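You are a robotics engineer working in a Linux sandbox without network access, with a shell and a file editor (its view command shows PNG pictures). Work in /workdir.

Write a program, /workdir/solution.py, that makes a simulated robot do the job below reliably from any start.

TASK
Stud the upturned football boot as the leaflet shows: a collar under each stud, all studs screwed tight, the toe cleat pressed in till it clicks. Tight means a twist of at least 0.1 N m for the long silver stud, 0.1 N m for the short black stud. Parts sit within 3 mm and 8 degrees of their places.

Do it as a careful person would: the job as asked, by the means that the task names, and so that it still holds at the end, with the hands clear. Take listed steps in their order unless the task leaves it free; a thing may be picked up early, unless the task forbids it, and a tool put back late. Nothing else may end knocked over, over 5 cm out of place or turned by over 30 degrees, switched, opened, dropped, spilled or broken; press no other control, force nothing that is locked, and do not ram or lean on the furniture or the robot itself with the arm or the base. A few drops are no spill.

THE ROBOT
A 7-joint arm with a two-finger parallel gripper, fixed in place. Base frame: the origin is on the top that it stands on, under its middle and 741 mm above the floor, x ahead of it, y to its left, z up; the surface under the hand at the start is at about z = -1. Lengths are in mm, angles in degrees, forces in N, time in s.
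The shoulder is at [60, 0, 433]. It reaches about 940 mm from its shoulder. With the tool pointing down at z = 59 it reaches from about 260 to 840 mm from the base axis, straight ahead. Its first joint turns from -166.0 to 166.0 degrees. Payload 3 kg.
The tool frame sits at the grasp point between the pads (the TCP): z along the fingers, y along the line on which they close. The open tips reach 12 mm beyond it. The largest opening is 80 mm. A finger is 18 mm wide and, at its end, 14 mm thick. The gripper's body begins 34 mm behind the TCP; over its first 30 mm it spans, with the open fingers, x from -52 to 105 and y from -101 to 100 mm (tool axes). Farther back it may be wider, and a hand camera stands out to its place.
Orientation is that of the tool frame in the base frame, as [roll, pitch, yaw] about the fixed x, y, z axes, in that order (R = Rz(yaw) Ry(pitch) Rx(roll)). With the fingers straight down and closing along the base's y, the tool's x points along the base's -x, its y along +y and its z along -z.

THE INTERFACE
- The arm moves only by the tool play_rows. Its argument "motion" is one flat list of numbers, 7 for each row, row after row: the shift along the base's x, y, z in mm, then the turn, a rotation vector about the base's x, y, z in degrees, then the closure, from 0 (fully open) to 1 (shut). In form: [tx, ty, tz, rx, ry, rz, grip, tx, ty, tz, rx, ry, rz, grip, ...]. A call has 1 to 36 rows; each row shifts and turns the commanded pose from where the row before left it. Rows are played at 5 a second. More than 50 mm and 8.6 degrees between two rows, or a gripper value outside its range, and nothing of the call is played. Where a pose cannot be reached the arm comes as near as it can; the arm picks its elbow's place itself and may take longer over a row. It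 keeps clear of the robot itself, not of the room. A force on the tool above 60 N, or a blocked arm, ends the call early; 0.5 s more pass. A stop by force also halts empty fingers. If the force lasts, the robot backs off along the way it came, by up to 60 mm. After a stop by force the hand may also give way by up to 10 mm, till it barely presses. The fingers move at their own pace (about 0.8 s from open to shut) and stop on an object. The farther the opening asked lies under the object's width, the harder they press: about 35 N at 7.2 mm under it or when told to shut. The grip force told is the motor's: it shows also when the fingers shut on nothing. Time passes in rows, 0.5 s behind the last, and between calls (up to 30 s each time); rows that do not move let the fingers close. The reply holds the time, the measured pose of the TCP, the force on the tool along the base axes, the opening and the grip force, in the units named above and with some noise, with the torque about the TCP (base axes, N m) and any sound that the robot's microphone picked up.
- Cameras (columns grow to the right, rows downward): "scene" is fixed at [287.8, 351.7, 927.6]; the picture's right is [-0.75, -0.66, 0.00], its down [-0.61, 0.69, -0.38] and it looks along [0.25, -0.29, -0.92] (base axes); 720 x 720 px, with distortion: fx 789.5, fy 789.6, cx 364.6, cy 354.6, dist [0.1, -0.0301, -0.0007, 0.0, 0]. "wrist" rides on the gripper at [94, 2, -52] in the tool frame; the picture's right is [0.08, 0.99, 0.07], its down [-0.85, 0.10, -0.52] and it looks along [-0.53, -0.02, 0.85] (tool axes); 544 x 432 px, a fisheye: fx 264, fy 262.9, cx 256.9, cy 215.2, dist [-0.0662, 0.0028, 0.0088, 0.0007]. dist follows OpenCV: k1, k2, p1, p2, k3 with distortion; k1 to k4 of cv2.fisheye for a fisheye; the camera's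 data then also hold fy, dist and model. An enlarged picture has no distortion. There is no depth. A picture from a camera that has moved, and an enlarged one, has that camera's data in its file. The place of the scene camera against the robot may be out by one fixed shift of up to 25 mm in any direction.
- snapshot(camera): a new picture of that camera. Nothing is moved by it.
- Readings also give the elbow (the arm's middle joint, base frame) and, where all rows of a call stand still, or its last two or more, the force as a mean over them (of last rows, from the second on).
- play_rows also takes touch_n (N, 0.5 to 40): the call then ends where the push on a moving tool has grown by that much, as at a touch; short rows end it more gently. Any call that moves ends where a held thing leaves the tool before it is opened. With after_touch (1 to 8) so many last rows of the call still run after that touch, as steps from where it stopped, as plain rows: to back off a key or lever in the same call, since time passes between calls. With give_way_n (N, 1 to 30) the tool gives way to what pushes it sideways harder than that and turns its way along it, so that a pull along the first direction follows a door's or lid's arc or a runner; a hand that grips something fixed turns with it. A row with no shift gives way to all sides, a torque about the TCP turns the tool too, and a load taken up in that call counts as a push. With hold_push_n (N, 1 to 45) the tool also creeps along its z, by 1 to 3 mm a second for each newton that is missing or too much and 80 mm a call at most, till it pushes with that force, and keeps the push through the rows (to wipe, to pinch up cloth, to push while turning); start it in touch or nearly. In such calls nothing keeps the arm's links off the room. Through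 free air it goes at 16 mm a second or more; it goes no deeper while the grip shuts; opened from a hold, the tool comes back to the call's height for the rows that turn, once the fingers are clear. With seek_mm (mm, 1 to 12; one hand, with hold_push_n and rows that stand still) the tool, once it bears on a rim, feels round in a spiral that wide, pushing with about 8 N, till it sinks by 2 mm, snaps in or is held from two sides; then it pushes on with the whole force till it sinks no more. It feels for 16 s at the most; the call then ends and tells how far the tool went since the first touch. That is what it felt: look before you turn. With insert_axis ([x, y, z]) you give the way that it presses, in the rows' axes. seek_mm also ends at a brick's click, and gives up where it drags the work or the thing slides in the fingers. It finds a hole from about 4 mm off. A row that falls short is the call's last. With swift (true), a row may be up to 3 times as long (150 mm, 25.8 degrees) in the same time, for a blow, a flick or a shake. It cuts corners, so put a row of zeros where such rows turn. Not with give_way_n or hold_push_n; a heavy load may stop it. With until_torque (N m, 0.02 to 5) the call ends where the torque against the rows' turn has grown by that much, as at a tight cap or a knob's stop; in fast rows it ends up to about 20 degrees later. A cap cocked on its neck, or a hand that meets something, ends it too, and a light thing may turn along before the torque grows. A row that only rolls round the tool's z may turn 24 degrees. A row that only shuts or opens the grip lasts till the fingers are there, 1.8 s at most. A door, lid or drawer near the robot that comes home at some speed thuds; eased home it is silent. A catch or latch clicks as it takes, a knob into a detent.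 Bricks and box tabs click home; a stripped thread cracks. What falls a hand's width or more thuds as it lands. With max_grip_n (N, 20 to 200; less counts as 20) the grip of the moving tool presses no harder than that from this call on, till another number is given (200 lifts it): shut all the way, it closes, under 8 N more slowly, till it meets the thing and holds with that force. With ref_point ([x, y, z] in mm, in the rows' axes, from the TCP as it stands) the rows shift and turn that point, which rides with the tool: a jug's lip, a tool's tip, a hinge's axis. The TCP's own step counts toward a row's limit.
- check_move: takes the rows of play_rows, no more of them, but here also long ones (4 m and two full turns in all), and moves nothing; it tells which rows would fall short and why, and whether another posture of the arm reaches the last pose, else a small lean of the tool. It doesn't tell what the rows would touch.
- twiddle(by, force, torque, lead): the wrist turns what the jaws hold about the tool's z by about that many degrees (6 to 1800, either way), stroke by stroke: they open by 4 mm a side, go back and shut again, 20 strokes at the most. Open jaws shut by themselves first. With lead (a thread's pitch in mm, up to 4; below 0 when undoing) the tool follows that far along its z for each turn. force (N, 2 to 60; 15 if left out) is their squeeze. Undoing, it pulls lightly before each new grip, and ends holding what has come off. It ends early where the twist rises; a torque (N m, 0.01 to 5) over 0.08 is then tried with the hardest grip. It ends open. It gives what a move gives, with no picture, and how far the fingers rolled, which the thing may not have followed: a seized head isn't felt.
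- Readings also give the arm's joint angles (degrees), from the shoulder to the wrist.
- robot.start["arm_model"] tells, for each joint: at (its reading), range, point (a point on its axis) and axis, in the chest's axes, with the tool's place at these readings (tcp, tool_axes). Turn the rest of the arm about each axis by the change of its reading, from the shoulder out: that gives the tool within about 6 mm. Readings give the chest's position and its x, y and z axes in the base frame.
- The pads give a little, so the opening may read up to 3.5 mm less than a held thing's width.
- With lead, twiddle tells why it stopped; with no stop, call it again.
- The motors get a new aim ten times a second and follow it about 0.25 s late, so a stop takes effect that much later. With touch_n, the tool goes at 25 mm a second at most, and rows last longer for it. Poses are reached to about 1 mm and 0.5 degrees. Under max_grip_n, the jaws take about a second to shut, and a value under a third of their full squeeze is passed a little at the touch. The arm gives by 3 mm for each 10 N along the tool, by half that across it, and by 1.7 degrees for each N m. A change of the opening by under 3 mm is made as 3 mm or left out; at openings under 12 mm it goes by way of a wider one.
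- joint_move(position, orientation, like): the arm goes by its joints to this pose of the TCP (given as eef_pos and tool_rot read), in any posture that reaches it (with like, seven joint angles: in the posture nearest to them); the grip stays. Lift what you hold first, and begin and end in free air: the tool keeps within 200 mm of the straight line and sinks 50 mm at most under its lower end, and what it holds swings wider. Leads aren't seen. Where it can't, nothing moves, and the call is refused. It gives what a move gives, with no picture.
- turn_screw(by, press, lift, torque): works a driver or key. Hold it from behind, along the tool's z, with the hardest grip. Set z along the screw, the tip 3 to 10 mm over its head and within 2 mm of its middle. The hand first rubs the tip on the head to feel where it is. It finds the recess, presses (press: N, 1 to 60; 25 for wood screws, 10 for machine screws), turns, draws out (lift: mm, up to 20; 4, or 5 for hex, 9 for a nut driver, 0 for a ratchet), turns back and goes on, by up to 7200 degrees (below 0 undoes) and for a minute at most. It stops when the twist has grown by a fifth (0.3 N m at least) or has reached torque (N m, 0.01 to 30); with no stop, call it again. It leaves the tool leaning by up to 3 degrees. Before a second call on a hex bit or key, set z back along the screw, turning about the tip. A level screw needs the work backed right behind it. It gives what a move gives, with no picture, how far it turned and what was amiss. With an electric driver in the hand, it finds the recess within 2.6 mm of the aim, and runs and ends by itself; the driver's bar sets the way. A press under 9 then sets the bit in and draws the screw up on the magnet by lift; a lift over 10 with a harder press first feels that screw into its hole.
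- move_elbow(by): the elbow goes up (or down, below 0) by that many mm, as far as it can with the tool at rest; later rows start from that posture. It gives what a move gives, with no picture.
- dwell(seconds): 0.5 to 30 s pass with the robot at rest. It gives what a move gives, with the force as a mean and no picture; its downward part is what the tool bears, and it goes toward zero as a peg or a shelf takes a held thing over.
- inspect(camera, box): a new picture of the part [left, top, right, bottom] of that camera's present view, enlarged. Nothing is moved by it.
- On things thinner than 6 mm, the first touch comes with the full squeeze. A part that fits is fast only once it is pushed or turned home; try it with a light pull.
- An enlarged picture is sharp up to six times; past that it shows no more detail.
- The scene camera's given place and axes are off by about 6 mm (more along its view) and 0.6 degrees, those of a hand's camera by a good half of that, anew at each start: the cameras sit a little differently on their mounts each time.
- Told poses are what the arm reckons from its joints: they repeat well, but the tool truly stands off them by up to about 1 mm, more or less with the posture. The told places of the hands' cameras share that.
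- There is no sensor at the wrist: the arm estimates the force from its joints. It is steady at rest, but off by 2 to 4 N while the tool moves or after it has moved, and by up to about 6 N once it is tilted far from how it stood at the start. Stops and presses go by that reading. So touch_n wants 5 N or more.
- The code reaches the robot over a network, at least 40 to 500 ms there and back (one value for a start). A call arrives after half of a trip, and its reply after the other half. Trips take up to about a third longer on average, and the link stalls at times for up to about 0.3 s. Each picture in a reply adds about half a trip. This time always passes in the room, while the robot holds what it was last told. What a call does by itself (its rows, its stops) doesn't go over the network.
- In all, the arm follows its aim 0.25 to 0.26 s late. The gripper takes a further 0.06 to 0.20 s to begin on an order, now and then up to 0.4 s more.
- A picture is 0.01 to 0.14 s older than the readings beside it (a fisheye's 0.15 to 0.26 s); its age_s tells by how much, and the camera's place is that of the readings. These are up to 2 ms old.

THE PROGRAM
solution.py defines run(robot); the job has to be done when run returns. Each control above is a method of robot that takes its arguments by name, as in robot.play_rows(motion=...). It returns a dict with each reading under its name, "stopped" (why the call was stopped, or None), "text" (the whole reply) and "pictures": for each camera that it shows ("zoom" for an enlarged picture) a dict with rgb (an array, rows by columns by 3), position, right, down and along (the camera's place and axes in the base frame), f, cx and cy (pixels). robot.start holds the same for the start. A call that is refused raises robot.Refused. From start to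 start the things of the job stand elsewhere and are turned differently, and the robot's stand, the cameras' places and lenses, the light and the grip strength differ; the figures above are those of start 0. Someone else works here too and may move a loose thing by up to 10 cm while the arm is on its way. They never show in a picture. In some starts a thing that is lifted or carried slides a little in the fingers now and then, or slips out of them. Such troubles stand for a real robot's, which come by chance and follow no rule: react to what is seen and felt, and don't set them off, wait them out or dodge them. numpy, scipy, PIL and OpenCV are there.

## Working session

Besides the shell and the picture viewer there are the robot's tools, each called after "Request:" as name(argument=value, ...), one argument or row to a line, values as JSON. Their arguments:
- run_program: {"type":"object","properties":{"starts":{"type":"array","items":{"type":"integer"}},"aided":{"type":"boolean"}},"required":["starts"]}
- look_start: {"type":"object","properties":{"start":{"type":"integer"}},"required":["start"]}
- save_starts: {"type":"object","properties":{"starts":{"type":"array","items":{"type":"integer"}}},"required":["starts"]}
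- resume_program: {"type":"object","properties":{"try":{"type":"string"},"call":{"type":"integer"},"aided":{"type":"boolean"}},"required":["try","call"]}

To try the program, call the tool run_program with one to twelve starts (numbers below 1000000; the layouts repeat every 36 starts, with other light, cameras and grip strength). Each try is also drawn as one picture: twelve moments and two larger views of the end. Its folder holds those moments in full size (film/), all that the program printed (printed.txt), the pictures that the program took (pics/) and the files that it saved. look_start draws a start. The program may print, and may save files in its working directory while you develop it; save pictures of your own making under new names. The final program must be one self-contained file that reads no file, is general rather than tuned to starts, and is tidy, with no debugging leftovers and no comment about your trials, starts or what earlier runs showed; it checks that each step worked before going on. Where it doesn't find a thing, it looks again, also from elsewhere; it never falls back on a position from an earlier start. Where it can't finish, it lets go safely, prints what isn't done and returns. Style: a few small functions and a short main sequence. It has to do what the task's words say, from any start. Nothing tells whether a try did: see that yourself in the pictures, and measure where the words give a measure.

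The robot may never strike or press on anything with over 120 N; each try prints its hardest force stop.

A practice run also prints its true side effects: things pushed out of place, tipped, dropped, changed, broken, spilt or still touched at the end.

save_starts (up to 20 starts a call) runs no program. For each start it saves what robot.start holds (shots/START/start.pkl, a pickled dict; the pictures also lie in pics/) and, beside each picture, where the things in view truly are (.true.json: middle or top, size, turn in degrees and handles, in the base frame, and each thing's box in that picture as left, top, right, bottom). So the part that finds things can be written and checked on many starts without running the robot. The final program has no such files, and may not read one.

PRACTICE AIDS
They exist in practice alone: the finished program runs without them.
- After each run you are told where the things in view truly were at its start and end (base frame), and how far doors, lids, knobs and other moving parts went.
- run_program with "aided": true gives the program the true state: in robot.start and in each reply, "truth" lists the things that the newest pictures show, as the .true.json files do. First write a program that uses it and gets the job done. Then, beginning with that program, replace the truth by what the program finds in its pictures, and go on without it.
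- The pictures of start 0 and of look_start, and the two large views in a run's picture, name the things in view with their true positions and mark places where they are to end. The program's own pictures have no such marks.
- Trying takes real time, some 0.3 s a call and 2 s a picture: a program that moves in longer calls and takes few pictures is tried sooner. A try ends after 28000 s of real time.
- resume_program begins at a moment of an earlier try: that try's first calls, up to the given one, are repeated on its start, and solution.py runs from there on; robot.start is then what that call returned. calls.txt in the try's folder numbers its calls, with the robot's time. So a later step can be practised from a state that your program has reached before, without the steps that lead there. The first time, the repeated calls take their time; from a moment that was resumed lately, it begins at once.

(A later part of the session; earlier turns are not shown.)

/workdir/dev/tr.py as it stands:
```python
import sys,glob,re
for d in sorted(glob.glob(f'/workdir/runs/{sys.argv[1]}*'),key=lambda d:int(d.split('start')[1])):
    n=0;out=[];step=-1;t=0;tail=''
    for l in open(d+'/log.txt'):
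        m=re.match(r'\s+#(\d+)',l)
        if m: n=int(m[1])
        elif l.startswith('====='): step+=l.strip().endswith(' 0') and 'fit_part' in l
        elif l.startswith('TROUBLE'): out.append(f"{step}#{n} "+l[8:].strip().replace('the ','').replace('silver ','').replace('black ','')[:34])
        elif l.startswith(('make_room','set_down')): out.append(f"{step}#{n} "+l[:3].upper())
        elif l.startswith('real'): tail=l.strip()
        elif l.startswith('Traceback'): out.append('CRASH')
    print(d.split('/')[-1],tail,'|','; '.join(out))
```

```bash
cd /workdir && grep -E '^(survey|<board|TROUBLE|calib|found)' runs/036_start151/log.txt | cut -c1-1200; grep -E '^survey' runs/036_start115/log.txt | cut -c1-1200; grep -c '^second' runs/036_start151/log.txt; ls runs/036_start151 runs/036_start151/pics | head -30
```

```text
calib 55 [-0.65  3.42 -4.24 -0.11  0.34 -0.13] <boot [274.31 283.27 129.09] yaw -89.6 tilt 0.0 s 1.0804 sc 0.77>
calib 55 [-0.68  3.78 -4.47 -0.09  0.34 -0.13] <boot [274.3  283.25 129.6 ] yaw -89.6 tilt 0.0 s 1.0798 sc 0.77>
<board [276.39 275.21 129.6 ] yaw -89.1 tilt 0.0 s 1.0798 sc 0.58> <leaflet [447.45 278.47  -4.3 ] yaw -89.3 tilt 0.0 s 1.0000 sc 0.82>
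survey black stud 0.49 t60 [311.  49.  33.]; silver stud 0.54 t85 [271.  64.  33.]; black stud 0.56 t87 [337.  14.  33.]; silver stud 0.61 t91 [315. -19.  18.]; black stud 0.62 t91 [263. -12.  18.]; black stud 0.67 t96 [345.  62.  33.]; orange collar 0.92 t0 [405. 557.  13.]; blue collar 0.94 t0 [408. 247.  13.]; orange collar 0.95 t0 [370. 392.  13.]; orange collar 0.95 t180 [432. 447.   0.]; orange collar 0.96 t0 [237. 639.   0.]; cleat 0.97 t0 [181. 501.  28.]; blue collar 0.97 t0 [289. 523.  13.];
TROUBLE the hand is stopped on its way
survey orange collar 0.46 t135 [ 343. -115.    6.]; black stud 0.47 t61 [311.  48.  33.]; silver stud 0.55 t85 [271.  64.  33.]; black stud 0.59 t90 [263. -12.  18.]; black stud 0.60 t0 [340.  12.  28.]; silver stud 0.61 t91 [315. -19.  18.]; black stud 0.67 t97 [345.  61.  33.]; orange collar 0.91 t0 [405. 557.  13.]; blue collar 0.93 t0 [408. 247.  13.]; orange collar 0.94 t0 [370. 392.  13.]; orange collar 0.95 t180 [432. 447.   0.]; orange collar 0.96 t0 [237. 639.   0.]; cleat 0.97 t0 [181. 501.  28.]; blue collar 0.98 t0 [287. 493.  13.];
survey black stud 0.45 t62 [310.  48.  33.]; black stud 0.46 t0 [337.  13.  28.]; silver stud 0.52 t86 [270.  63.  33.]; black stud 0.56 t91 [261. -12.  18.]; silver stud 0.56 t90 [314. -20.  18.]; black stud 0.62 t95 [343.  61.  33.]; orange collar 0.93 t180 [434. 447.   0.]; orange collar 0.93 t0 [404. 555.  13.]; blue collar 0.94 t0 [407. 245.  13.]; orange collar 0.95 t0 [369. 391.  13.]; orange collar 0.96 t0 [237. 637.   0.]; cleat 0.97 t0 [181. 500.  28.]; blue collar 0.97 t0 [288. 522.  13.];
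46
runs/036_start151:
bench125.pkl
bench76.pkl
f0079_seen.pkl
f0079_seen.png
log.txt
pics
printed.txt
solution.py

runs/036_start151/pics:
000_scene.json
000_scene.png
000_wrist.json
000_wrist.png
001_scene.json
001_scene.png
005_wrist.json
005_wrist.png
009_zoom.json
009_zoom.png
013_zoom.json
013_zoom.png
020_zoom.json
020_zoom.png
024_zoom.json
024_zoom.png
027_zoom.json
027_zoom.png
031_zoom.json
```

Request:
run_program(
  starts=[115,90,133,141,129,151,120,121,122,123,124,125],
)

```text
start 115: the program ran to its end; ended at 3185 s after 780 calls; force stops 0; side effects: none; picture: runs/038_start115/film.png
truly, at the start (base frame, mm): blue stud collar middle [288.0, 522.0, 12.0], turned -147.0 degrees; blue stud collar middle [407.0, 246.0, 12.0], turned -119.0 degrees; orange stud collar middle [370.0, 391.0, 12.0], turned -8.0 degrees; orange stud collar middle [405.0, 556.0, 12.0], turned 118.0 degrees; orange stud collar middle [237.0, 638.0, -1.0], turned 44.0 degrees; orange stud collar middle [435.0, 448.0, -1.0], turned -112.0 degrees; long silver stud middle [314.0, -20.0, 16.0], turned -82.0 degrees; long silver stud middle [270.0, 63.0, 31.0], turned 119.0 degrees; short black stud middle [311.0, 47.0, 31.0], turned -132.0 degrees; short black stud middle [343.0, 60.0, 31.0], turned -88.0 degrees; short black stud middle [263.0, -12.0, 16.0], turned 135.0 degrees; short black stud middle [335.0, 15.0, 31.0], turned -123.0 degrees; white toe cleat middle [181.0, 500.0, 24.0], turned 90.0 degrees; studding leaflet middle [546.0, 279.0, 127.0], turned -89.0 degrees; football boot stand middle [274.0, 282.0, 71.0], turned -89.0 degrees; studding board middle [276.0, 275.0, 9.0], turned -89.0 degrees
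truly, at the end (base frame, mm): blue stud collar middle [311.0, 379.0, 133.0], turned -142.0 degrees; blue stud collar middle [267.0, 375.0, 133.0], turned -113.0 degrees; orange stud collar middle [335.0, 202.0, 133.0], turned -49.0 degrees; orange stud collar middle [272.0, 250.0, 133.0], turned 121.0 degrees; orange stud collar middle [332.0, 256.0, 133.0], turned 47.0 degrees; orange stud collar middle [435.0, 448.0, -1.0], turned -112.0 degrees; long silver stud middle [311.0, 380.0, 142.0], turned 21.0 degrees; long silver stud middle [268.0, 375.0, 142.0], turned -55.0 degrees; short black stud middle [313.0, 47.0, 31.0], turned -132.0 degrees; short black stud middle [344.0, 60.0, 31.0], turned -88.0 degrees; short black stud middle [264.0, -11.0, 16.0], turned 135.0 degrees; short black stud middle [337.0, 15.0, 31.0], turned -123.0 degrees; white toe cleat middle [183.0, 500.0, 24.0], turned 90.0 degrees; football boot stand middle [299.0, 281.0, 71.0], turned -84.0 degrees; studding board middle [277.0, 275.0, 9.0], turned -89.0 degrees; studding leaflet middle [546.0, 279.0, 127.0], turned -89.0 degrees
Not fitted: 1 x orange collar, 4 x black stud, 1 x cleat (there is no room to take the orange collar).

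start 90: the program ran to its end; ended at 2002 s after 635 calls; force stops 0; side effects: none; picture: runs/038_start90/film.png
truly, at the start (base frame, mm): blue stud collar middle [761.0, -349.0, 10.0], turned 67.0 degrees; blue stud collar middle [532.0, -400.0, 10.0], turned 165.0 degrees; orange stud collar middle [645.0, -428.0, 10.0], turned 89.0 degrees; orange stud collar middle [740.0, -417.0, 10.0], turned -126.0 degrees; orange stud collar middle [810.0, -277.0, -2.0], turned 142.0 degrees; orange stud collar middle [650.0, -379.0, 10.0], turned 8.0 degrees; long silver stud middle [252.0, -316.0, 25.0], turned -79.0 degrees; long silver stud middle [299.0, -314.0, 25.0], turned -159.0 degrees; short black stud middle [297.0, -267.0, 23.0], turned 117.0 degrees; short black stud middle [301.0, -362.0, 23.0], turned -173.0 degrees; short black stud middle [250.0, -269.0, 23.0], turned 145.0 degrees; short black stud middle [253.0, -363.0, 23.0], turned -178.0 degrees; white toe cleat middle [702.0, -212.0, 21.0], turned -3.0 degrees
truly, at the end (base frame, mm): blue stud collar middle [579.0, -296.0, 125.0], turned 67.0 degrees; blue stud collar middle [578.0, -255.0, 125.0], turned 165.0 degrees; orange stud collar middle [410.0, -309.0, 125.0], turned 89.0 degrees; orange stud collar middle [458.0, -253.0, 125.0], turned -112.0 degrees; orange stud collar middle [407.0, -252.0, 125.0], turned 98.0 degrees; orange stud collar middle [461.0, -310.0, 125.0], turned 17.0 degrees; long silver stud middle [578.0, -255.0, 134.0], turned -90.0 degrees; long silver stud middle [580.0, -296.0, 134.0], turned -175.0 degrees; short black stud middle [407.0, -252.0, 132.0], turned 105.0 degrees; short black stud middle [458.0, -252.0, 132.0],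 turned 167.0 degrees; short black stud middle [409.0, -309.0, 132.0], turned 135.0 degrees; short black stud middle [461.0, -310.0, 132.0], turned -177.0 degrees; white toe cleat middle [371.0, -279.0, 123.0], turned 2.0 degrees; football boot stand middle [486.0, -279.0, 67.0], turned -178.0 degrees; studding board middle [489.0, -307.0, 7.0], turned -178.0 degrees; studding leaflet middle [535.0, -575.0, 126.0], turned -177.0 degrees

start 133: the program ran to its end; ended at 1890 s after 563 calls; force stops 0; side effects: none; picture: runs/038_start133/film.png
truly, at the start (base frame, mm): blue stud collar middle [762.0, -273.0, 11.0], turned 53.0 degrees; blue stud collar middle [692.0, -183.0, 11.0], turned 49.0 degrees; orange stud collar middle [596.0, -280.0, 11.0], turned 91.0 degrees; orange stud collar middle [741.0, -139.0, 11.0], turned -74.0 degrees; orange stud collar middle [783.0, -103.0, 11.0], turned -114.0 degrees; orange stud collar middle [644.0, -316.0, -2.0], turned -173.0 degrees; long silver stud middle [322.0, -249.0, 26.0], turned 124.0 degrees; long silver stud middle [274.0, -255.0, 26.0], turned 160.0 degrees; short black stud middle [316.0, -202.0, 24.0], turned 36.0 degrees; short black stud middle [268.0, -207.0, 24.0], turned 14.0 degrees; short black stud middle [263.0, -160.0, 24.0], turned -96.0 degrees; short black stud middle [310.0, -154.0, 24.0], turned -47.0 degrees; white toe cleat middle [714.0, -64.0, 22.0], turned 7.0 degrees; studding leaflet middle [539.0, -453.0, 127.0], turned -174.0 degrees; football boot stand middle [507.0, -178.0, 68.0], turned -173.0 degrees; studding board middle [507.0, -178.0, 7.0], turned -173.0 degrees
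truly, at the end (base frame, mm): blue stud collar middle [597.0, -145.0, 127.0], turned 49.0 degrees; blue stud collar middle [603.0, -187.0, 127.0], turned 52.0 degrees; orange stud collar middle [432.0, -215.0, 127.0], turned 91.0 degrees; orange stud collar middle [484.0, -211.0, 127.0], turned -74.0 degrees; orange stud collar middle [476.0, -153.0, 127.0], turned -115.0 degrees; orange stud collar middle [425.0, -157.0, 127.0], turned -162.0 degrees; long silver stud middle [597.0, -146.0, 136.0], turned -175.0 degrees; long silver stud middle [603.0, -187.0, 136.0], turned -109.0 degrees; short black stud middle [424.0, -157.0, 134.0], turned 116.0 degrees; short black stud middle [484.0, -211.0, 134.0], turned 110.0 degrees; short black stud middle [432.0, -215.0, 134.0], turned -8.0 degrees; short black stud middle [477.0, -153.0, 134.0], turned 44.0 degrees; white toe cleat middle [390.0, -187.0, 124.0], turned 7.0 degrees; football boot stand middle [507.0, -178.0, 68.0], turned -173.0 degrees; studding board middle [507.0, -179.0, 7.0], turned -173.0 degrees; studding leaflet middle [539.0, -453.0, 127.0], turned -174.0 degrees

start 141: the program ran to its end; ended at 2020 s after 587 calls; force stops 0; side effects: none; picture: runs/038_start141/film.png
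truly, at the start (base frame, mm): blue stud collar middle [284.0, 283.0, 12.0], turned -163.0 degrees; blue stud collar middle [259.0, 388.0, 12.0], turned 108.0 degrees; orange stud collar middle [616.0, 426.0, 12.0], turned 175.0 degrees; orange stud collar middle [413.0, 392.0, 12.0], turned -21.0 degrees; orange stud collar middle [160.0, 267.0, -1.0], turned 54.0 degrees; orange stud collar middle [298.0, 408.0, 12.0], turned 70.0 degrees; long silver stud middle [730.0, 358.0, 27.0], turned -116.0 degrees; long silver stud middle [737.0, 260.0, 27.0], turned 3.0 degrees; short black stud middle [734.0, 310.0, 25.0], turned -54.0 degrees; short black stud middle [783.0, 313.0, 25.0], turned -61.0 degrees; short black stud middle [797.0, 284.0, 30.0], turned 49.0 degrees; short black stud middle [780.0, 362.0, 25.0], turned -79.0 degrees; white toe cleat middle [316.0, 190.0, 24.0], turned 8.0 degrees; football boot stand middle [529.0, 294.0, 71.0], turned 4.0 degrees; studding leaflet middle [560.0, 573.0, 127.0], turned 6.0 degrees; studding board middle [535.0, 296.0, 9.0], turned 4.0 degrees
truly, at the end (base frame, mm): blue stud collar middle [433.0, 267.0, 132.0], turned -163.0 degrees; blue stud collar middle [431.0, 310.0, 132.0], turned 116.0 degrees; orange stud collar middle [608.0, 327.0, 132.0], turned 176.0 degrees; orange stud collar middle [612.0, 267.0, 132.0], turned -20.0 degrees; orange stud collar middle [555.0, 327.0, 132.0], turned 48.0 degrees; orange stud collar middle [558.0, 267.0, 132.0], turned 70.0 degrees; long silver stud middle [434.0, 267.0, 141.0], turned -117.0 degrees; long silver stud middle [431.0, 310.0, 141.0], turned -18.0 degrees; short black stud middle [555.0, 327.0, 139.0], turned -72.0 degrees; short black stud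 middle [609.0, 327.0, 139.0], turned -88.0 degrees; short black stud middle [612.0, 267.0, 139.0], turned 77.0 degrees; short black stud middle [559.0, 267.0, 139.0], turned -83.0 degrees; white toe cleat middle [649.0, 296.0, 129.0], turned 4.0 degrees; football boot stand middle [529.0, 294.0, 71.0], turned 4.0 degrees; studding board middle [535.0, 296.0, 9.0], turned 4.0 degrees; studding leaflet middle [560.0, 573.0, 127.0], turned 6.0 degrees

start 129: the program ran to its end; ended at 1877 s after 575 calls; force stops 0; side effects: none; picture: runs/038_start129/film.png
truly, at the start (base frame, mm): blue stud collar middle [652.0, 253.0, 13.0], turned 132.0 degrees; blue stud collar middle [582.0, 338.0, 13.0], turned -76.0 degrees; orange stud collar middle [577.0, 70.0, 2.0], turned 115.0 degrees; orange stud collar middle [749.0, 257.0, 2.0], turned -56.0 degrees; orange stud collar middle [702.0, 425.0, 2.0], turned 40.0 degrees; orange stud collar middle [728.0, 213.0, 2.0], turned 24.0 degrees; long silver stud middle [369.0, 1.0, 27.0], turned 106.0 degrees; long silver stud middle [338.0, 32.0, 27.0], turned 32.0 degrees; short black stud middle [307.0, 62.0, 25.0], turned -7.0 degrees; short black stud middle [307.0, 1.0, 25.0], turned 4.0 degrees; short black stud middle [276.0, 31.0, 25.0], turned 74.0 degrees; short black stud middle [338.0, -30.0, 25.0], turned -3.0 degrees; white toe cleat middle [543.0, 354.0, 24.0], turned -136.0 degrees; football boot stand middle [461.0, 156.0, 65.0], turned -135.0 degrees; studding board middle [461.0, 156.0, 11.0], turned -135.0 degrees; studding leaflet middle [653.0, -34.0, 131.0], turned -135.0 degrees
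truly, at the end (base frame, mm): blue stud collar middle [485.0, 250.0, 119.0], turned 87.0 degrees; blue stud collar middle [512.0, 224.0, 119.0], turned -69.0 degrees; orange stud collar middle [370.0, 143.0, 119.0], turned 114.0 degrees; orange stud collar middle [408.0, 107.0, 119.0], turned -47.0 degrees; orange stud collar middle [405.0, 175.0, 119.0], turned 41.0 degrees; orange stud collar middle [443.0, 139.0, 119.0], turned -134.0 degrees; long silver stud middle [485.0, 250.0, 127.0], turned 95.0 degrees; long silver stud middle [513.0, 223.0, 127.0], turned 36.0 degrees; short black stud middle [370.0, 143.0, 125.0], turned 170.0 degrees; short black stud middle [442.0, 139.0, 125.0], turned -10.0 degrees; short black stud middle [408.0, 106.0, 125.0], turned 101.0 degrees; short black stud middle [404.0, 175.0, 125.0], turned -25.0 degrees; white toe cleat middle [363.0, 102.0, 117.0], turned 45.0 degrees; football boot stand middle [440.0, 175.0, 65.0], turned -134.0 degrees; studding board middle [461.0, 155.0, 11.0], turned -135.0 degrees; studding leaflet middle [653.0, -34.0, 131.0], turned -135.0 degrees

start 151: the program ran to its end; ended at 3803 s after 1616 calls; force stops 0; side effects: none; picture: runs/038_start151/film.png
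truly, at the start (base frame, mm): blue stud collar middle [288.0, 522.0, 12.0], turned -147.0 degrees; orange stud collar middle [370.0, 391.0, 12.0], turned -8.0 degrees; orange stud collar middle [405.0, 556.0, 12.0], turned 118.0 degrees; orange stud collar middle [237.0, 638.0, -1.0], turned 44.0 degrees; orange stud collar middle [432.0, 446.0, -1.0], turned -110.0 degrees; long silver stud middle [314.0, -20.0, 16.0], turned -82.0 degrees; long silver stud middle [270.0, 63.0, 31.0], turned 119.0 degrees; short black stud middle [311.0, 47.0, 31.0], turned -132.0 degrees; short black stud middle [263.0, -12.0, 16.0], turned 135.0 degrees; short black stud middle [335.0, 15.0, 31.0], turned -123.0 degrees; white toe cleat middle [181.0, 500.0, 24.0], turned 90.0 degrees; football boot stand middle [274.0, 282.0, 71.0], turned -89.0 degrees
truly, at the end (base frame, mm): blue stud collar middle [317.0, 376.0, 133.0], turned -129.0 degrees; blue stud collar middle [274.0, 369.0, 133.0], turned -122.0 degrees; orange stud collar middle [356.0, 202.0, 133.0], turned 10.0 degrees; orange stud collar middle [289.0, 244.0, 133.0], turned 124.0 degrees; orange stud collar middle [348.0, 255.0, 133.0], turned 53.0 degrees; orange stud collar middle [297.0, 191.0, 133.0], turned -156.0 degrees; long silver stud middle [317.0, 376.0, 142.0], turned 27.0 degrees; long silver stud middle [275.0, 369.0, 142.0], turned -158.0 degrees; short black stud middle [290.0, 244.0, 140.0], turned -89.0 degrees; short black stud middle [349.0, 255.0, 140.0], turned 104.0 degrees; short black stud middle [296.0, 190.0, 140.0], turned 25.0 degrees; short black stud middle [356.0, 201.0, 140.0], turned 84.0 degrees; white toe cleat middle [330.0, 157.0, 130.0], turned -78.0 degrees; football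 boot stand middle [313.0, 277.0, 71.0], turned -80.0 degrees; studding board middle [275.0, 275.0, 9.0], turned -89.0 degrees; studding leaflet middle [546.0, 279.0, 127.0], turned -89.0 degrees

start 120: the program ran to its end; ended at 2190 s after 616 calls; force stops 0; side effects: none; picture: runs/038_start120/film.png
truly, at the start (base frame, mm): blue stud collar middle [644.0, -220.0, 12.0], turned 2.0 degrees; blue stud collar middle [763.0, -110.0, 12.0], turned 151.0 degrees; orange stud collar middle [719.0, -90.0, 12.0], turned -158.0 degrees; orange stud collar middle [572.0, -229.0, 12.0], turned -10.0 degrees; orange stud collar middle [795.0, -69.0, 0.0], turned 67.0 degrees; orange stud collar middle [732.0, -213.0, 12.0], turned 11.0 degrees; long silver stud middle [269.0, -168.0, 26.0], turned -61.0 degrees; long silver stud middle [310.0, -76.0, 26.0], turned -171.0 degrees; short black stud middle [312.0, -121.0, 24.0], turned 159.0 degrees; short black stud middle [314.0, -166.0, 24.0], turned -145.0 degrees; short black stud middle [265.0, -78.0, 24.0], turned 66.0 degrees; short black stud middle [267.0, -123.0, 24.0], turned 18.0 degrees; white toe cleat middle [697.0, -20.0, 23.0], turned 2.0 degrees; football boot stand middle [494.0, -113.0, 66.0], turned -178.0 degrees
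truly, at the end (base frame, mm): blue stud collar middle [582.0, -151.0, 122.0], turned 51.0 degrees; blue stud collar middle [578.0, -111.0, 122.0], turned 153.0 degrees; orange stud collar middle [470.0, -171.0, 122.0], turned -150.0 degrees; orange stud collar middle [415.0, -118.0, 122.0], turned -17.0 degrees; orange stud collar middle [464.0, -117.0, 122.0], turned 66.0 degrees; orange stud collar middle [420.0, -174.0, 122.0], turned 18.0 degrees; long silver stud middle [582.0, -151.0, 130.0], turned 36.0 degrees; long silver stud middle [578.0, -112.0, 130.0], turned -69.0 degrees; short black stud middle [420.0, -173.0, 128.0], turned -96.0 degrees; short black stud middle [469.0, -171.0, 128.0], turned -27.0 degrees; short black stud middle [414.0, -119.0, 128.0], turned 168.0 degrees; short black stud middle [464.0, -116.0, 128.0], turned 160.0 degrees; white toe cleat middle [382.0, -147.0, 119.0], turned 5.0 degrees; football boot stand middle [492.0, -140.0, 66.0], turned -174.0 degrees; studding board middle [494.0, -114.0, 9.0], turned -178.0 degrees; studding leaflet middle [512.0, -383.0, 129.0], turned -175.0 degrees

start 121: the program ran to its end; ended at 2239 s after 674 calls; force stops 1, the hardest at 60 N; side effects: none; picture: runs/038_start121/film.png
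truly, at the start (base frame, mm): blue stud collar middle [775.0, 249.0, -4.0], turned 133.0 degrees; blue stud collar middle [619.0, 224.0, 8.0], turned 167.0 degrees; orange stud collar middle [656.0, 53.0, -4.0], turned 22.0 degrees; orange stud collar middle [735.0, 191.0, 8.0], turned -147.0 degrees; orange stud collar middle [645.0, 278.0, 8.0], turned -160.0 degrees; orange stud collar middle [692.0, 190.0, 8.0], turned 180.0 degrees; long silver stud middle [380.0, -63.0, 21.0], turned -128.0 degrees; long silver stud middle [413.0, -35.0, 21.0], turned 60.0 degrees; short black stud middle [384.0, -2.0, 19.0], turned 116.0 degrees; short black stud middle [352.0, -31.0, 19.0], turned -106.0 degrees; short black stud middle [323.0, 1.0, 19.0], turned -90.0 degrees; short black stud middle [355.0, 30.0, 19.0], turned 74.0 degrees; white toe cleat middle [610.0, 304.0, 18.0], turned 36.0 degrees; football boot stand middle [515.0, 113.0, 59.0], turned -139.0 degrees; studding leaflet middle [706.0, -84.0, 125.0], turned -137.0 degrees; studding board middle [515.0, 113.0, 5.0], turned -139.0 degrees
truly, at the end (base frame, mm): blue stud collar middle [546.0, 203.0, 113.0], turned 100.0 degrees; blue stud collar middle [571.0, 176.0, 113.0], turned 168.0 degrees; orange stud collar middle [460.0, 135.0, 113.0], turned 22.0 degrees; orange stud collar middle [460.0, 66.0, 113.0], turned -145.0 degrees; orange stud collar middle [496.0, 96.0, 113.0], turned -151.0 degrees; orange stud collar middle [424.0, 105.0, 113.0], turned 178.0 degrees; long silver stud middle [546.0, 203.0, 121.0], turned -124.0 degrees; long silver stud middle [571.0, 176.0, 121.0], turned 114.0 degrees; short black stud middle [459.0, 66.0, 119.0], turned 152.0 degrees; short black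 stud middle [424.0, 105.0, 119.0], turned -55.0 degrees; short black stud middle [460.0, 135.0, 119.0], turned -36.0 degrees; short black stud middle [496.0, 96.0, 119.0], turned 137.0 degrees; white toe cleat middle [415.0, 65.0, 110.0], turned 41.0 degrees; football boot stand middle [496.0, 133.0, 59.0], turned -138.0 degrees; studding board middle [515.0, 113.0, 5.0], turned -139.0 degrees; studding leaflet middle [706.0, -84.0, 125.0], turned -137.0 degrees

start 122: the program ran to its end; ended at 2422 s after 621 calls; force stops 0; side effects: none; picture: runs/038_start122/film.png
truly, at the start (base frame, mm): blue stud collar middle [268.0, 291.0, 9.0], turned -141.0 degrees; blue stud collar middle [362.0, 465.0, -3.0], turned -30.0 degrees; orange stud collar middle [229.0, 428.0, 9.0], turned -80.0 degrees; orange stud collar middle [227.0, 340.0, 9.0], turned 114.0 degrees; orange stud collar middle [175.0, 279.0, -3.0], turned 16.0 degrees; orange stud collar middle [410.0, 461.0, -3.0], turned 16.0 degrees; long silver stud middle [640.0, 372.0, 22.0], turned -9.0 degrees; long silver stud middle [642.0, 286.0, 22.0], turned 134.0 degrees; short black stud middle [641.0, 329.0, 20.0], turned 131.0 degrees; short black stud middle [685.0, 287.0, 20.0], turned 60.0 degrees; short black stud middle [684.0, 330.0, 20.0], turned -103.0 degrees; short black stud middle [683.0, 374.0, 20.0], turned 1.0 degrees; white toe cleat middle [272.0, 240.0, 19.0], turned -179.0 degrees; football boot stand middle [467.0, 325.0, 60.0], turned 1.0 degrees; studding board middle [467.0, 325.0, 6.0], turned 1.0 degrees; studding leaflet middle [460.0, 594.0, 126.0], turned 1.0 degrees
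truly, at the end (base frame, mm): blue stud collar middle [384.0, 339.0, 114.0], turned -147.0 degrees; blue stud collar middle [387.0, 302.0, 114.0], turned -22.0 degrees; orange stud collar middle [543.0, 302.0, 114.0], turned -82.0 degrees; orange stud collar middle [540.0, 355.0, 114.0], turned 116.0 degrees; orange stud collar middle [493.0, 354.0, 114.0], turned 15.0 degrees; orange stud collar middle [496.0, 302.0, 114.0], turned 18.0 degrees; long silver stud middle [387.0, 301.0, 122.0], turned 109.0 degrees; long silver stud middle [384.0, 339.0, 122.0], turned 169.0 degrees; short black stud middle [540.0, 354.0, 120.0], turned 164.0 degrees; short black stud middle [496.0, 302.0, 120.0], turned 95.0 degrees; short black stud middle [493.0, 354.0, 120.0], turned -73.0 degrees; short black stud middle [543.0, 302.0, 120.0], turned 41.0 degrees; white toe cleat middle [575.0, 328.0, 111.0], turned -176.0 degrees; football boot stand middle [470.0, 325.0, 60.0], turned 4.0 degrees; studding board middle [468.0, 324.0, 6.0], turned 2.0 degrees; studding leaflet middle [460.0, 594.0, 126.0], turned 1.0 degrees

start 123: the program ran to its end; ended at 2041 s after 597 calls; force stops 0; side effects: none; picture: runs/038_start123/film.png
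truly, at the start (base frame, mm): blue stud collar middle [782.0, 139.0, 9.0], turned 86.0 degrees; blue stud collar middle [711.0, 219.0, 9.0], turned -14.0 degrees; orange stud collar middle [771.0, 188.0, 9.0], turned 99.0 degrees; orange stud collar middle [666.0, 49.0, 9.0], turned 54.0 degrees; orange stud collar middle [784.0, 321.0, -3.0], turned 161.0 degrees; orange stud collar middle [726.0, 99.0, 9.0], turned -81.0 degrees; long silver stud middle [376.0, -74.0, 23.0], turned 165.0 degrees; long silver stud middle [380.0, -11.0, 23.0], turned -130.0 degrees; short black stud middle [410.0, -44.0, 21.0], turned -20.0 degrees; short black stud middle [440.0, -78.0, 21.0], turned -138.0 degrees; short black stud middle [346.0, -41.0, 21.0], turned 38.0 degrees; short black stud middle [407.0, -108.0, 21.0], turned 6.0 degrees; white toe cleat middle [641.0, 277.0, 19.0], turned 42.0 degrees; football boot stand middle [544.0, 77.0, 62.0], turned -138.0 degrees; studding board middle [544.0, 77.0, 6.0], turned -138.0 degrees; studding leaflet middle [709.0, -128.0, 126.0], turned -140.0 degrees
truly, at the end (base frame, mm): blue stud collar middle [577.0, 170.0, 118.0], turned 110.0 degrees; blue stud collar middle [604.0, 141.0, 118.0], turned -21.0 degrees; orange stud collar middle [488.0, 99.0, 118.0], turned 100.0 degrees; orange stud collar middle [451.0, 68.0, 118.0], turned 51.0 degrees; orange stud collar middle [487.0, 28.0, 118.0], turned 111.0 degrees; orange stud collar middle [525.0, 58.0, 118.0], turned -71.0 degrees; long silver stud middle [603.0, 141.0, 126.0], turned 120.0 degrees; long silver stud middle [577.0, 170.0, 126.0], turned -134.0 degrees; short black stud middle [450.0, 68.0, 124.0], turned -30.0 degrees; short black stud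 middle [487.0, 28.0, 124.0], turned -132.0 degrees; short black stud middle [488.0, 99.0, 124.0], turned 31.0 degrees; short black stud middle [525.0, 59.0, 124.0], turned 2.0 degrees; white toe cleat middle [441.0, 26.0, 116.0], turned 42.0 degrees; football boot stand middle [525.0, 97.0, 62.0], turned -138.0 degrees; studding board middle [544.0, 77.0, 6.0], turned -138.0 degrees; studding leaflet middle [709.0, -128.0, 126.0], turned -140.0 degrees

start 124: the program ran to its end; ended at 2645 s after 630 calls; force stops 0; side effects: none; picture: runs/038_start124/film.png
truly, at the start (base frame, mm): blue stud collar middle [291.0, 398.0, -1.0], turned -152.0 degrees; blue stud collar middle [331.0, 216.0, 10.0], turned 15.0 degrees; orange stud collar middle [322.0, 323.0, 10.0], turned 82.0 degrees; orange stud collar middle [336.0, 283.0, 10.0], turned -47.0 degrees; orange stud collar middle [506.0, 328.0, 10.0], turned -160.0 degrees; orange stud collar middle [580.0, 321.0, 10.0], turned -16.0 degrees; long silver stud middle [722.0, 257.0, 23.0], turned 148.0 degrees; long silver stud middle [718.0, 214.0, 23.0], turned 120.0 degrees; short black stud middle [713.0, 171.0, 21.0], turned 107.0 degrees; short black stud middle [760.0, 210.0, 21.0], turned -26.0 degrees; short black stud middle [756.0, 167.0, 21.0], turned -6.0 degrees; short black stud middle [765.0, 252.0, 21.0], turned 155.0 degrees; white toe cleat middle [343.0, 172.0, 20.0], turned 174.0 degrees; football boot stand middle [546.0, 231.0, 61.0], turned -6.0 degrees
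truly, at the end (base frame, mm): blue stud collar middle [458.0, 222.0, 114.0], turned -152.0 degrees; blue stud collar middle [462.0, 259.0, 114.0], turned 16.0 degrees; orange stud collar middle [617.0, 248.0, 114.0], turned 74.0 degrees; orange stud collar middle [611.0, 197.0, 114.0], turned -47.0 degrees; orange stud collar middle [571.0, 256.0, 114.0], turned -167.0 degrees; orange stud collar middle [565.0, 204.0, 114.0], turned -24.0 degrees; long silver stud middle [458.0, 222.0, 122.0], turned -162.0 degrees; long silver stud middle [462.0, 259.0, 122.0], turned -160.0 degrees; short black stud middle [611.0, 196.0, 120.0], turned 155.0 degrees; short black stud middle [571.0, 256.0, 120.0], turned 0.0 degrees; short black stud middle [565.0, 204.0, 120.0], turned 53.0 degrees; short black stud middle [617.0, 248.0, 120.0], turned -145.0 degrees; white toe cleat middle [647.0, 216.0, 112.0], turned 174.0 degrees; football boot stand middle [544.0, 232.0, 61.0], turned -6.0 degrees; studding board middle [546.0, 231.0, 7.0], turned -6.0 degrees; studding leaflet middle [628.0, 506.0, 127.0], turned -5.0 degrees

start 125: the program ran to its end; ended at 1979 s after 588 calls; force stops 0; side effects: none; picture: runs/038_start125/film.png
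truly, at the start (base frame, mm): blue stud collar middle [393.0, -334.0, 7.0], turned 122.0 degrees; blue stud collar middle [637.0, -367.0, -5.0], turned 124.0 degrees; orange stud collar middle [657.0, -293.0, 7.0], turned -6.0 degrees; orange stud collar middle [698.0, -278.0, 7.0], turned 16.0 degrees; orange stud collar middle [775.0, -229.0, -5.0], turned -95.0 degrees; orange stud collar middle [593.0, -181.0, 7.0], turned 155.0 degrees; long silver stud middle [228.0, -213.0, 22.0], turned 134.0 degrees; long silver stud middle [182.0, -165.0, 22.0], turned 132.0 degrees; short black stud middle [181.0, -212.0, 20.0], turned -47.0 degrees; short black stud middle [227.0, -261.0, 20.0], turned 85.0 degrees; short black stud middle [229.0, -166.0, 20.0], turned -168.0 degrees; short black stud middle [180.0, -260.0, 20.0], turned 134.0 degrees; white toe cleat middle [635.0, -134.0, 19.0], turned -1.0 degrees; football boot stand middle [418.0, -217.0, 64.0], turned 179.0 degrees; studding board middle [418.0, -217.0, 4.0], turned 179.0 degrees
truly, at the end (base frame, mm): blue stud collar middle [509.0, -168.0, 122.0], turned 132.0 degrees; blue stud collar middle [509.0, -209.0, 122.0], turned 125.0 degrees; orange stud collar middle [339.0, -217.0, 122.0], turned -4.0 degrees; orange stud collar middle [339.0, -160.0, 122.0], turned 15.0 degrees; orange stud collar middle [389.0, -162.0, 122.0], turned -93.0 degrees; orange stud collar middle [390.0, -219.0, 122.0], turned 127.0 degrees; long silver stud middle [509.0, -210.0, 131.0], turned 22.0 degrees; long silver stud middle [509.0, -169.0, 131.0], turned 64.0 degrees; short black stud middle [339.0, -217.0, 129.0], turned -144.0 degrees; short black stud middle [390.0, -162.0, 129.0], turned 8.0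 degrees; short black stud middle [338.0, -160.0, 129.0], turned -98.0 degrees; short black stud middle [390.0, -220.0, 129.0], turned 35.0 degrees; white toe cleat middle [301.0, -186.0, 120.0], turned -180.0 degrees; football boot stand middle [416.0, -190.0, 64.0], turned -179.0 degrees; studding board middle [418.0, -217.0, 4.0], turned 179.0 degrees; studding leaflet middle [361.0, -483.0, 124.0], turned -178.0 degrees
```

```bash
cd /workdir && python3 dev/tr.py 038 | cut -c1-900; grep -l "leant on" runs/038*/log.txt; grep -n -E '^(survey|<board|make_room|relocate)' runs/038_start115/log.txt | sed 's/\(black\|silver\) stud[^;]*;//g' | cut -c1-260 | head -16; grep -n -E "^(plan <orange|leeway|make_room|<board)" runs/038_start151/log.txt | cut -c1-200 | head -24
```

```text
038_start90 real 3794.46 cpu 442.37 | 1#157 MAK
038_start115 real 7789.80 cpu 4460.81 | 1#102 MAK; 2#156 SET; 3#225 SET; 3#256 SET; 7#396 MAK; 7#411 MAK; 7#424 there is no room to take orange co; 7#451 there is no room to take orange co; 7#495 there is no room to take orange co; 7#506 orange collar is not where it was; 7#512 there is no room to take orange co; 7#543 there is no room to take orange co; 7#576 there is no room to take orange co; 7#609 there is no room to take orange co; 7#651 there is no room to take orange co; 7#662 orange collar is not where it was; 7#671 orange collar is not where it was; 7#708 there is no room to take orange co; 7#742 there is no room to take orange co; 7#778 there is no room to take orange co
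038_start120 real 3751.49 cpu 282.76 | 3#172 MAK; 7#313 MAK; 11#517 MAK
038_start121 real 4074.29 cpu 453.39 | 1#113 blue collar and its place are not ; 4#287 orange collar is not where it was; 6#341 MAK
038_start122 real 4160.94 cpu 341.26 | 3#191 stud and its place are not seen wh; 4#236 orange collar is not where it was; 6#295 MAK; 12#573 MAK
038_start123 real 3623.67 cpu 232.92 | 4#230 MAK
038_start124 real 4611.91 cpu 587.57 | 1#98 blue collar is not where it was; 5#296 orange collar is not held properly
038_start125 real 3512.98 cpu 277.61 | 1#92 MAK; 11#469 MAK
038_start129 real 3227.72 cpu 241.64 | 4#210 SET; 4#231 SET; 7#314 MAK
038_start133 real 3343.57 cpu 282.28 | 
038_start141 real 3594.58 cpu 311.78 | 4#205 orange collar is not held properly; 7#299 orange collar is not where it was; 11#494 SET
038_start151 real 5809.26 cpu 1124.87 | 1#105 MAK; 1#133 hand is stopped on its way; 1#169 MAK; 2#218 SET; 3#284 SET; 5#364 MAK; 7#430 MAK; 7#443 MAK; 7#458 MAK; 7#473 MAK; 7#500 SET; 7#507 MAK; 7#520 MAK; 7#533 MAK; 7#563 SET; 7#589 SET; 7#614 SET; 7#636 SET; 8#680 MAK; 8#707 SET; 8#734 SET; 8#764 SET; 9#839 SET; 9#882 SET; 9#916 SET; 9#950 SET; 9#976 SET; 9#1012 SET; 10#1099 SET; 10#1139 SET; 10#1162 SET; 10#1192 SET; 10#1218 SET; 10#1239 SET; 10#1260 SET; 10#1287 SET; 10#1293 no good hold on stud is found; 10#1317 SET; 11#1394 MAK; 11#1422 SET; 11#1437 stud is not where it was; 11#1479 SET; 11#1495 stud is not where it was; 11#1518 stud is not where it was
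46:<board [276.31 273.96 129.1 ] yaw -89.3 tilt 0.0 s 1.0785 sc 0.64> <leaflet [447.09 276.73  -4.64] yaw -89.5 tilt 0.0 s 1.0000 sc 0.76>
102:survey       orange collar 0.93 t0 [405. 555.  13.]; orange collar 0.94 t180 [434. 447.  -0.]; blue collar 0.94 t0 [407. 245.  13.]; orange collar 0.94 t0 [370. 391.  13.]; orange collar 0.96 t0 [237. 638.  -0.]; cleat 0.97 t0 [181. 500.  27.]; blue collar
140:make_room [  0.68 -27.94   0.  ] False False graspable
150:relocate <boot [245.1  279.32 129.1 ] yaw -89.3 tilt 0.0 s 1.0785 sc 0.76> [ 2.83 -0.29  0.  ]
507:make_room [-1.83 53.75  0.  ] False False <lambda>
519:relocate <boot [272.94 279.63 129.1 ] yaw -86.9 tilt 0.0 s 1.0785 sc 0.78> [ 0.19 -1.62  0.  ]
525:make_room [-0.87 25.51  0.  ] False False <lambda>
535:relocate <boot [297.95 279.03 129.1 ] yaw -84.4 tilt 0.0 s 1.0785 sc 0.76> [ 1.83 -0.57  0.  ]
550:relocate <boot [298.23 279.14 129.1 ] yaw -84.4 tilt 0.0 s 1.0785 sc 0.75> [0.23 0.12 0.  ]
586:survey     orange collar 0.93 t180 [434. 447.  -0.]; cleat 0.97 t0 [183. 500.  27.];
596:relocate <boot [297.95 278.92 129.1 ] yaw -84.4 tilt 0.0 s 1.0785 sc 0.75> [ 0.48 -0.31  0.  ]
664:survey orange collar 0.46 t131 [ 341. -118.    6.]; orange collar 0.46 t54 [ 120. -111.    8.];     orange collar 0.87 t180 [434. 447.  -0.]; cleat 0.97 t0 [183. 500.  27.];
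674:relocate <boot [297.7  279.62 129.1 ] yaw -84.4 tilt 0.0 s 1.0785 sc 0.72> [-0.24 -0.33  0.  ]
692:relocate <boot [297.88 279.32 129.1 ] yaw -84.4 tilt 0.0 s 1.0785 sc 0.77> [0.62 0.05 0.  ]
703:relocate <boot [297.91 279.19 129.1 ] yaw -84.4 tilt 0.0 s 1.0785 sc 0.75> [ 0.41 -0.14  0.  ]
747:survey cleat 0.52 t0 [346.  82.  27.];     cleat 0.86 t0 [182. 500.  27.]; orange collar 0.92 t180 [434. 447.  -0.];
46:<board [276.85 275.4  129.4 ] yaw -89.1 tilt 0.0 s 1.0798 sc 0.57> <leaflet [447.75 278.73  -4.49] yaw -89.4 tilt 0.0 s 1.0000 sc 0.82>
140:leeway 0
143:make_room [  0.35 -27.85   0.  ] False False graspable
237:leeway 0
238:make_room [ -1.58 -14.33   0.  ] False False graspable
450:plan <orange collar [237.6  639.23  -4.49] yaw -91.4 tilt 0.0 s 1.0798 sc 0.96> heading -75.00 pitch 0.00 slant 0.00 room 28.53
482:make_room [-1.07 13.44  0.  ] False False <lambda>
498:plan <orange collar [369.65 391.88   8.46] yaw -88.5 tilt 0.0 s 1.0798 sc 0.95> heading 67.50 pitch 0.00 slant 0.00 room 7.84
535:plan <orange collar [404.43 557.16   8.46] yaw -87.7 tilt 0.0 s 1.0798 sc 0.92> heading 75.00 pitch 0.00 slant 0.00 room 21.16
569:make_room [-0.19 56.19  0.  ] False False <lambda>
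585:make_room [ 0.14 28.79  0.  ] False False <lambda>
601:leeway 0
602:leeway 6
603:leeway 10
604:leeway 15
607:make_room [  8.57 -52.1    0.  ] False False graspable
623:leeway 0
624:leeway 6
625:leeway 10
626:leeway 15
629:make_room [  5.6  -14.03   0.  ] False False graspable
649:plan <orange collar [432.28 447.6    4.25] yaw -89.1 tilt 180.0 s 1.0798 sc 0.97> heading -97.50 pitch -10.00 slant 170.00 room 5.33
669:make_room [-1.43 69.51  0.  ] False False <lambda>
685:make_room [-3.31 35.31 -0.  ] False False <lambda>
```

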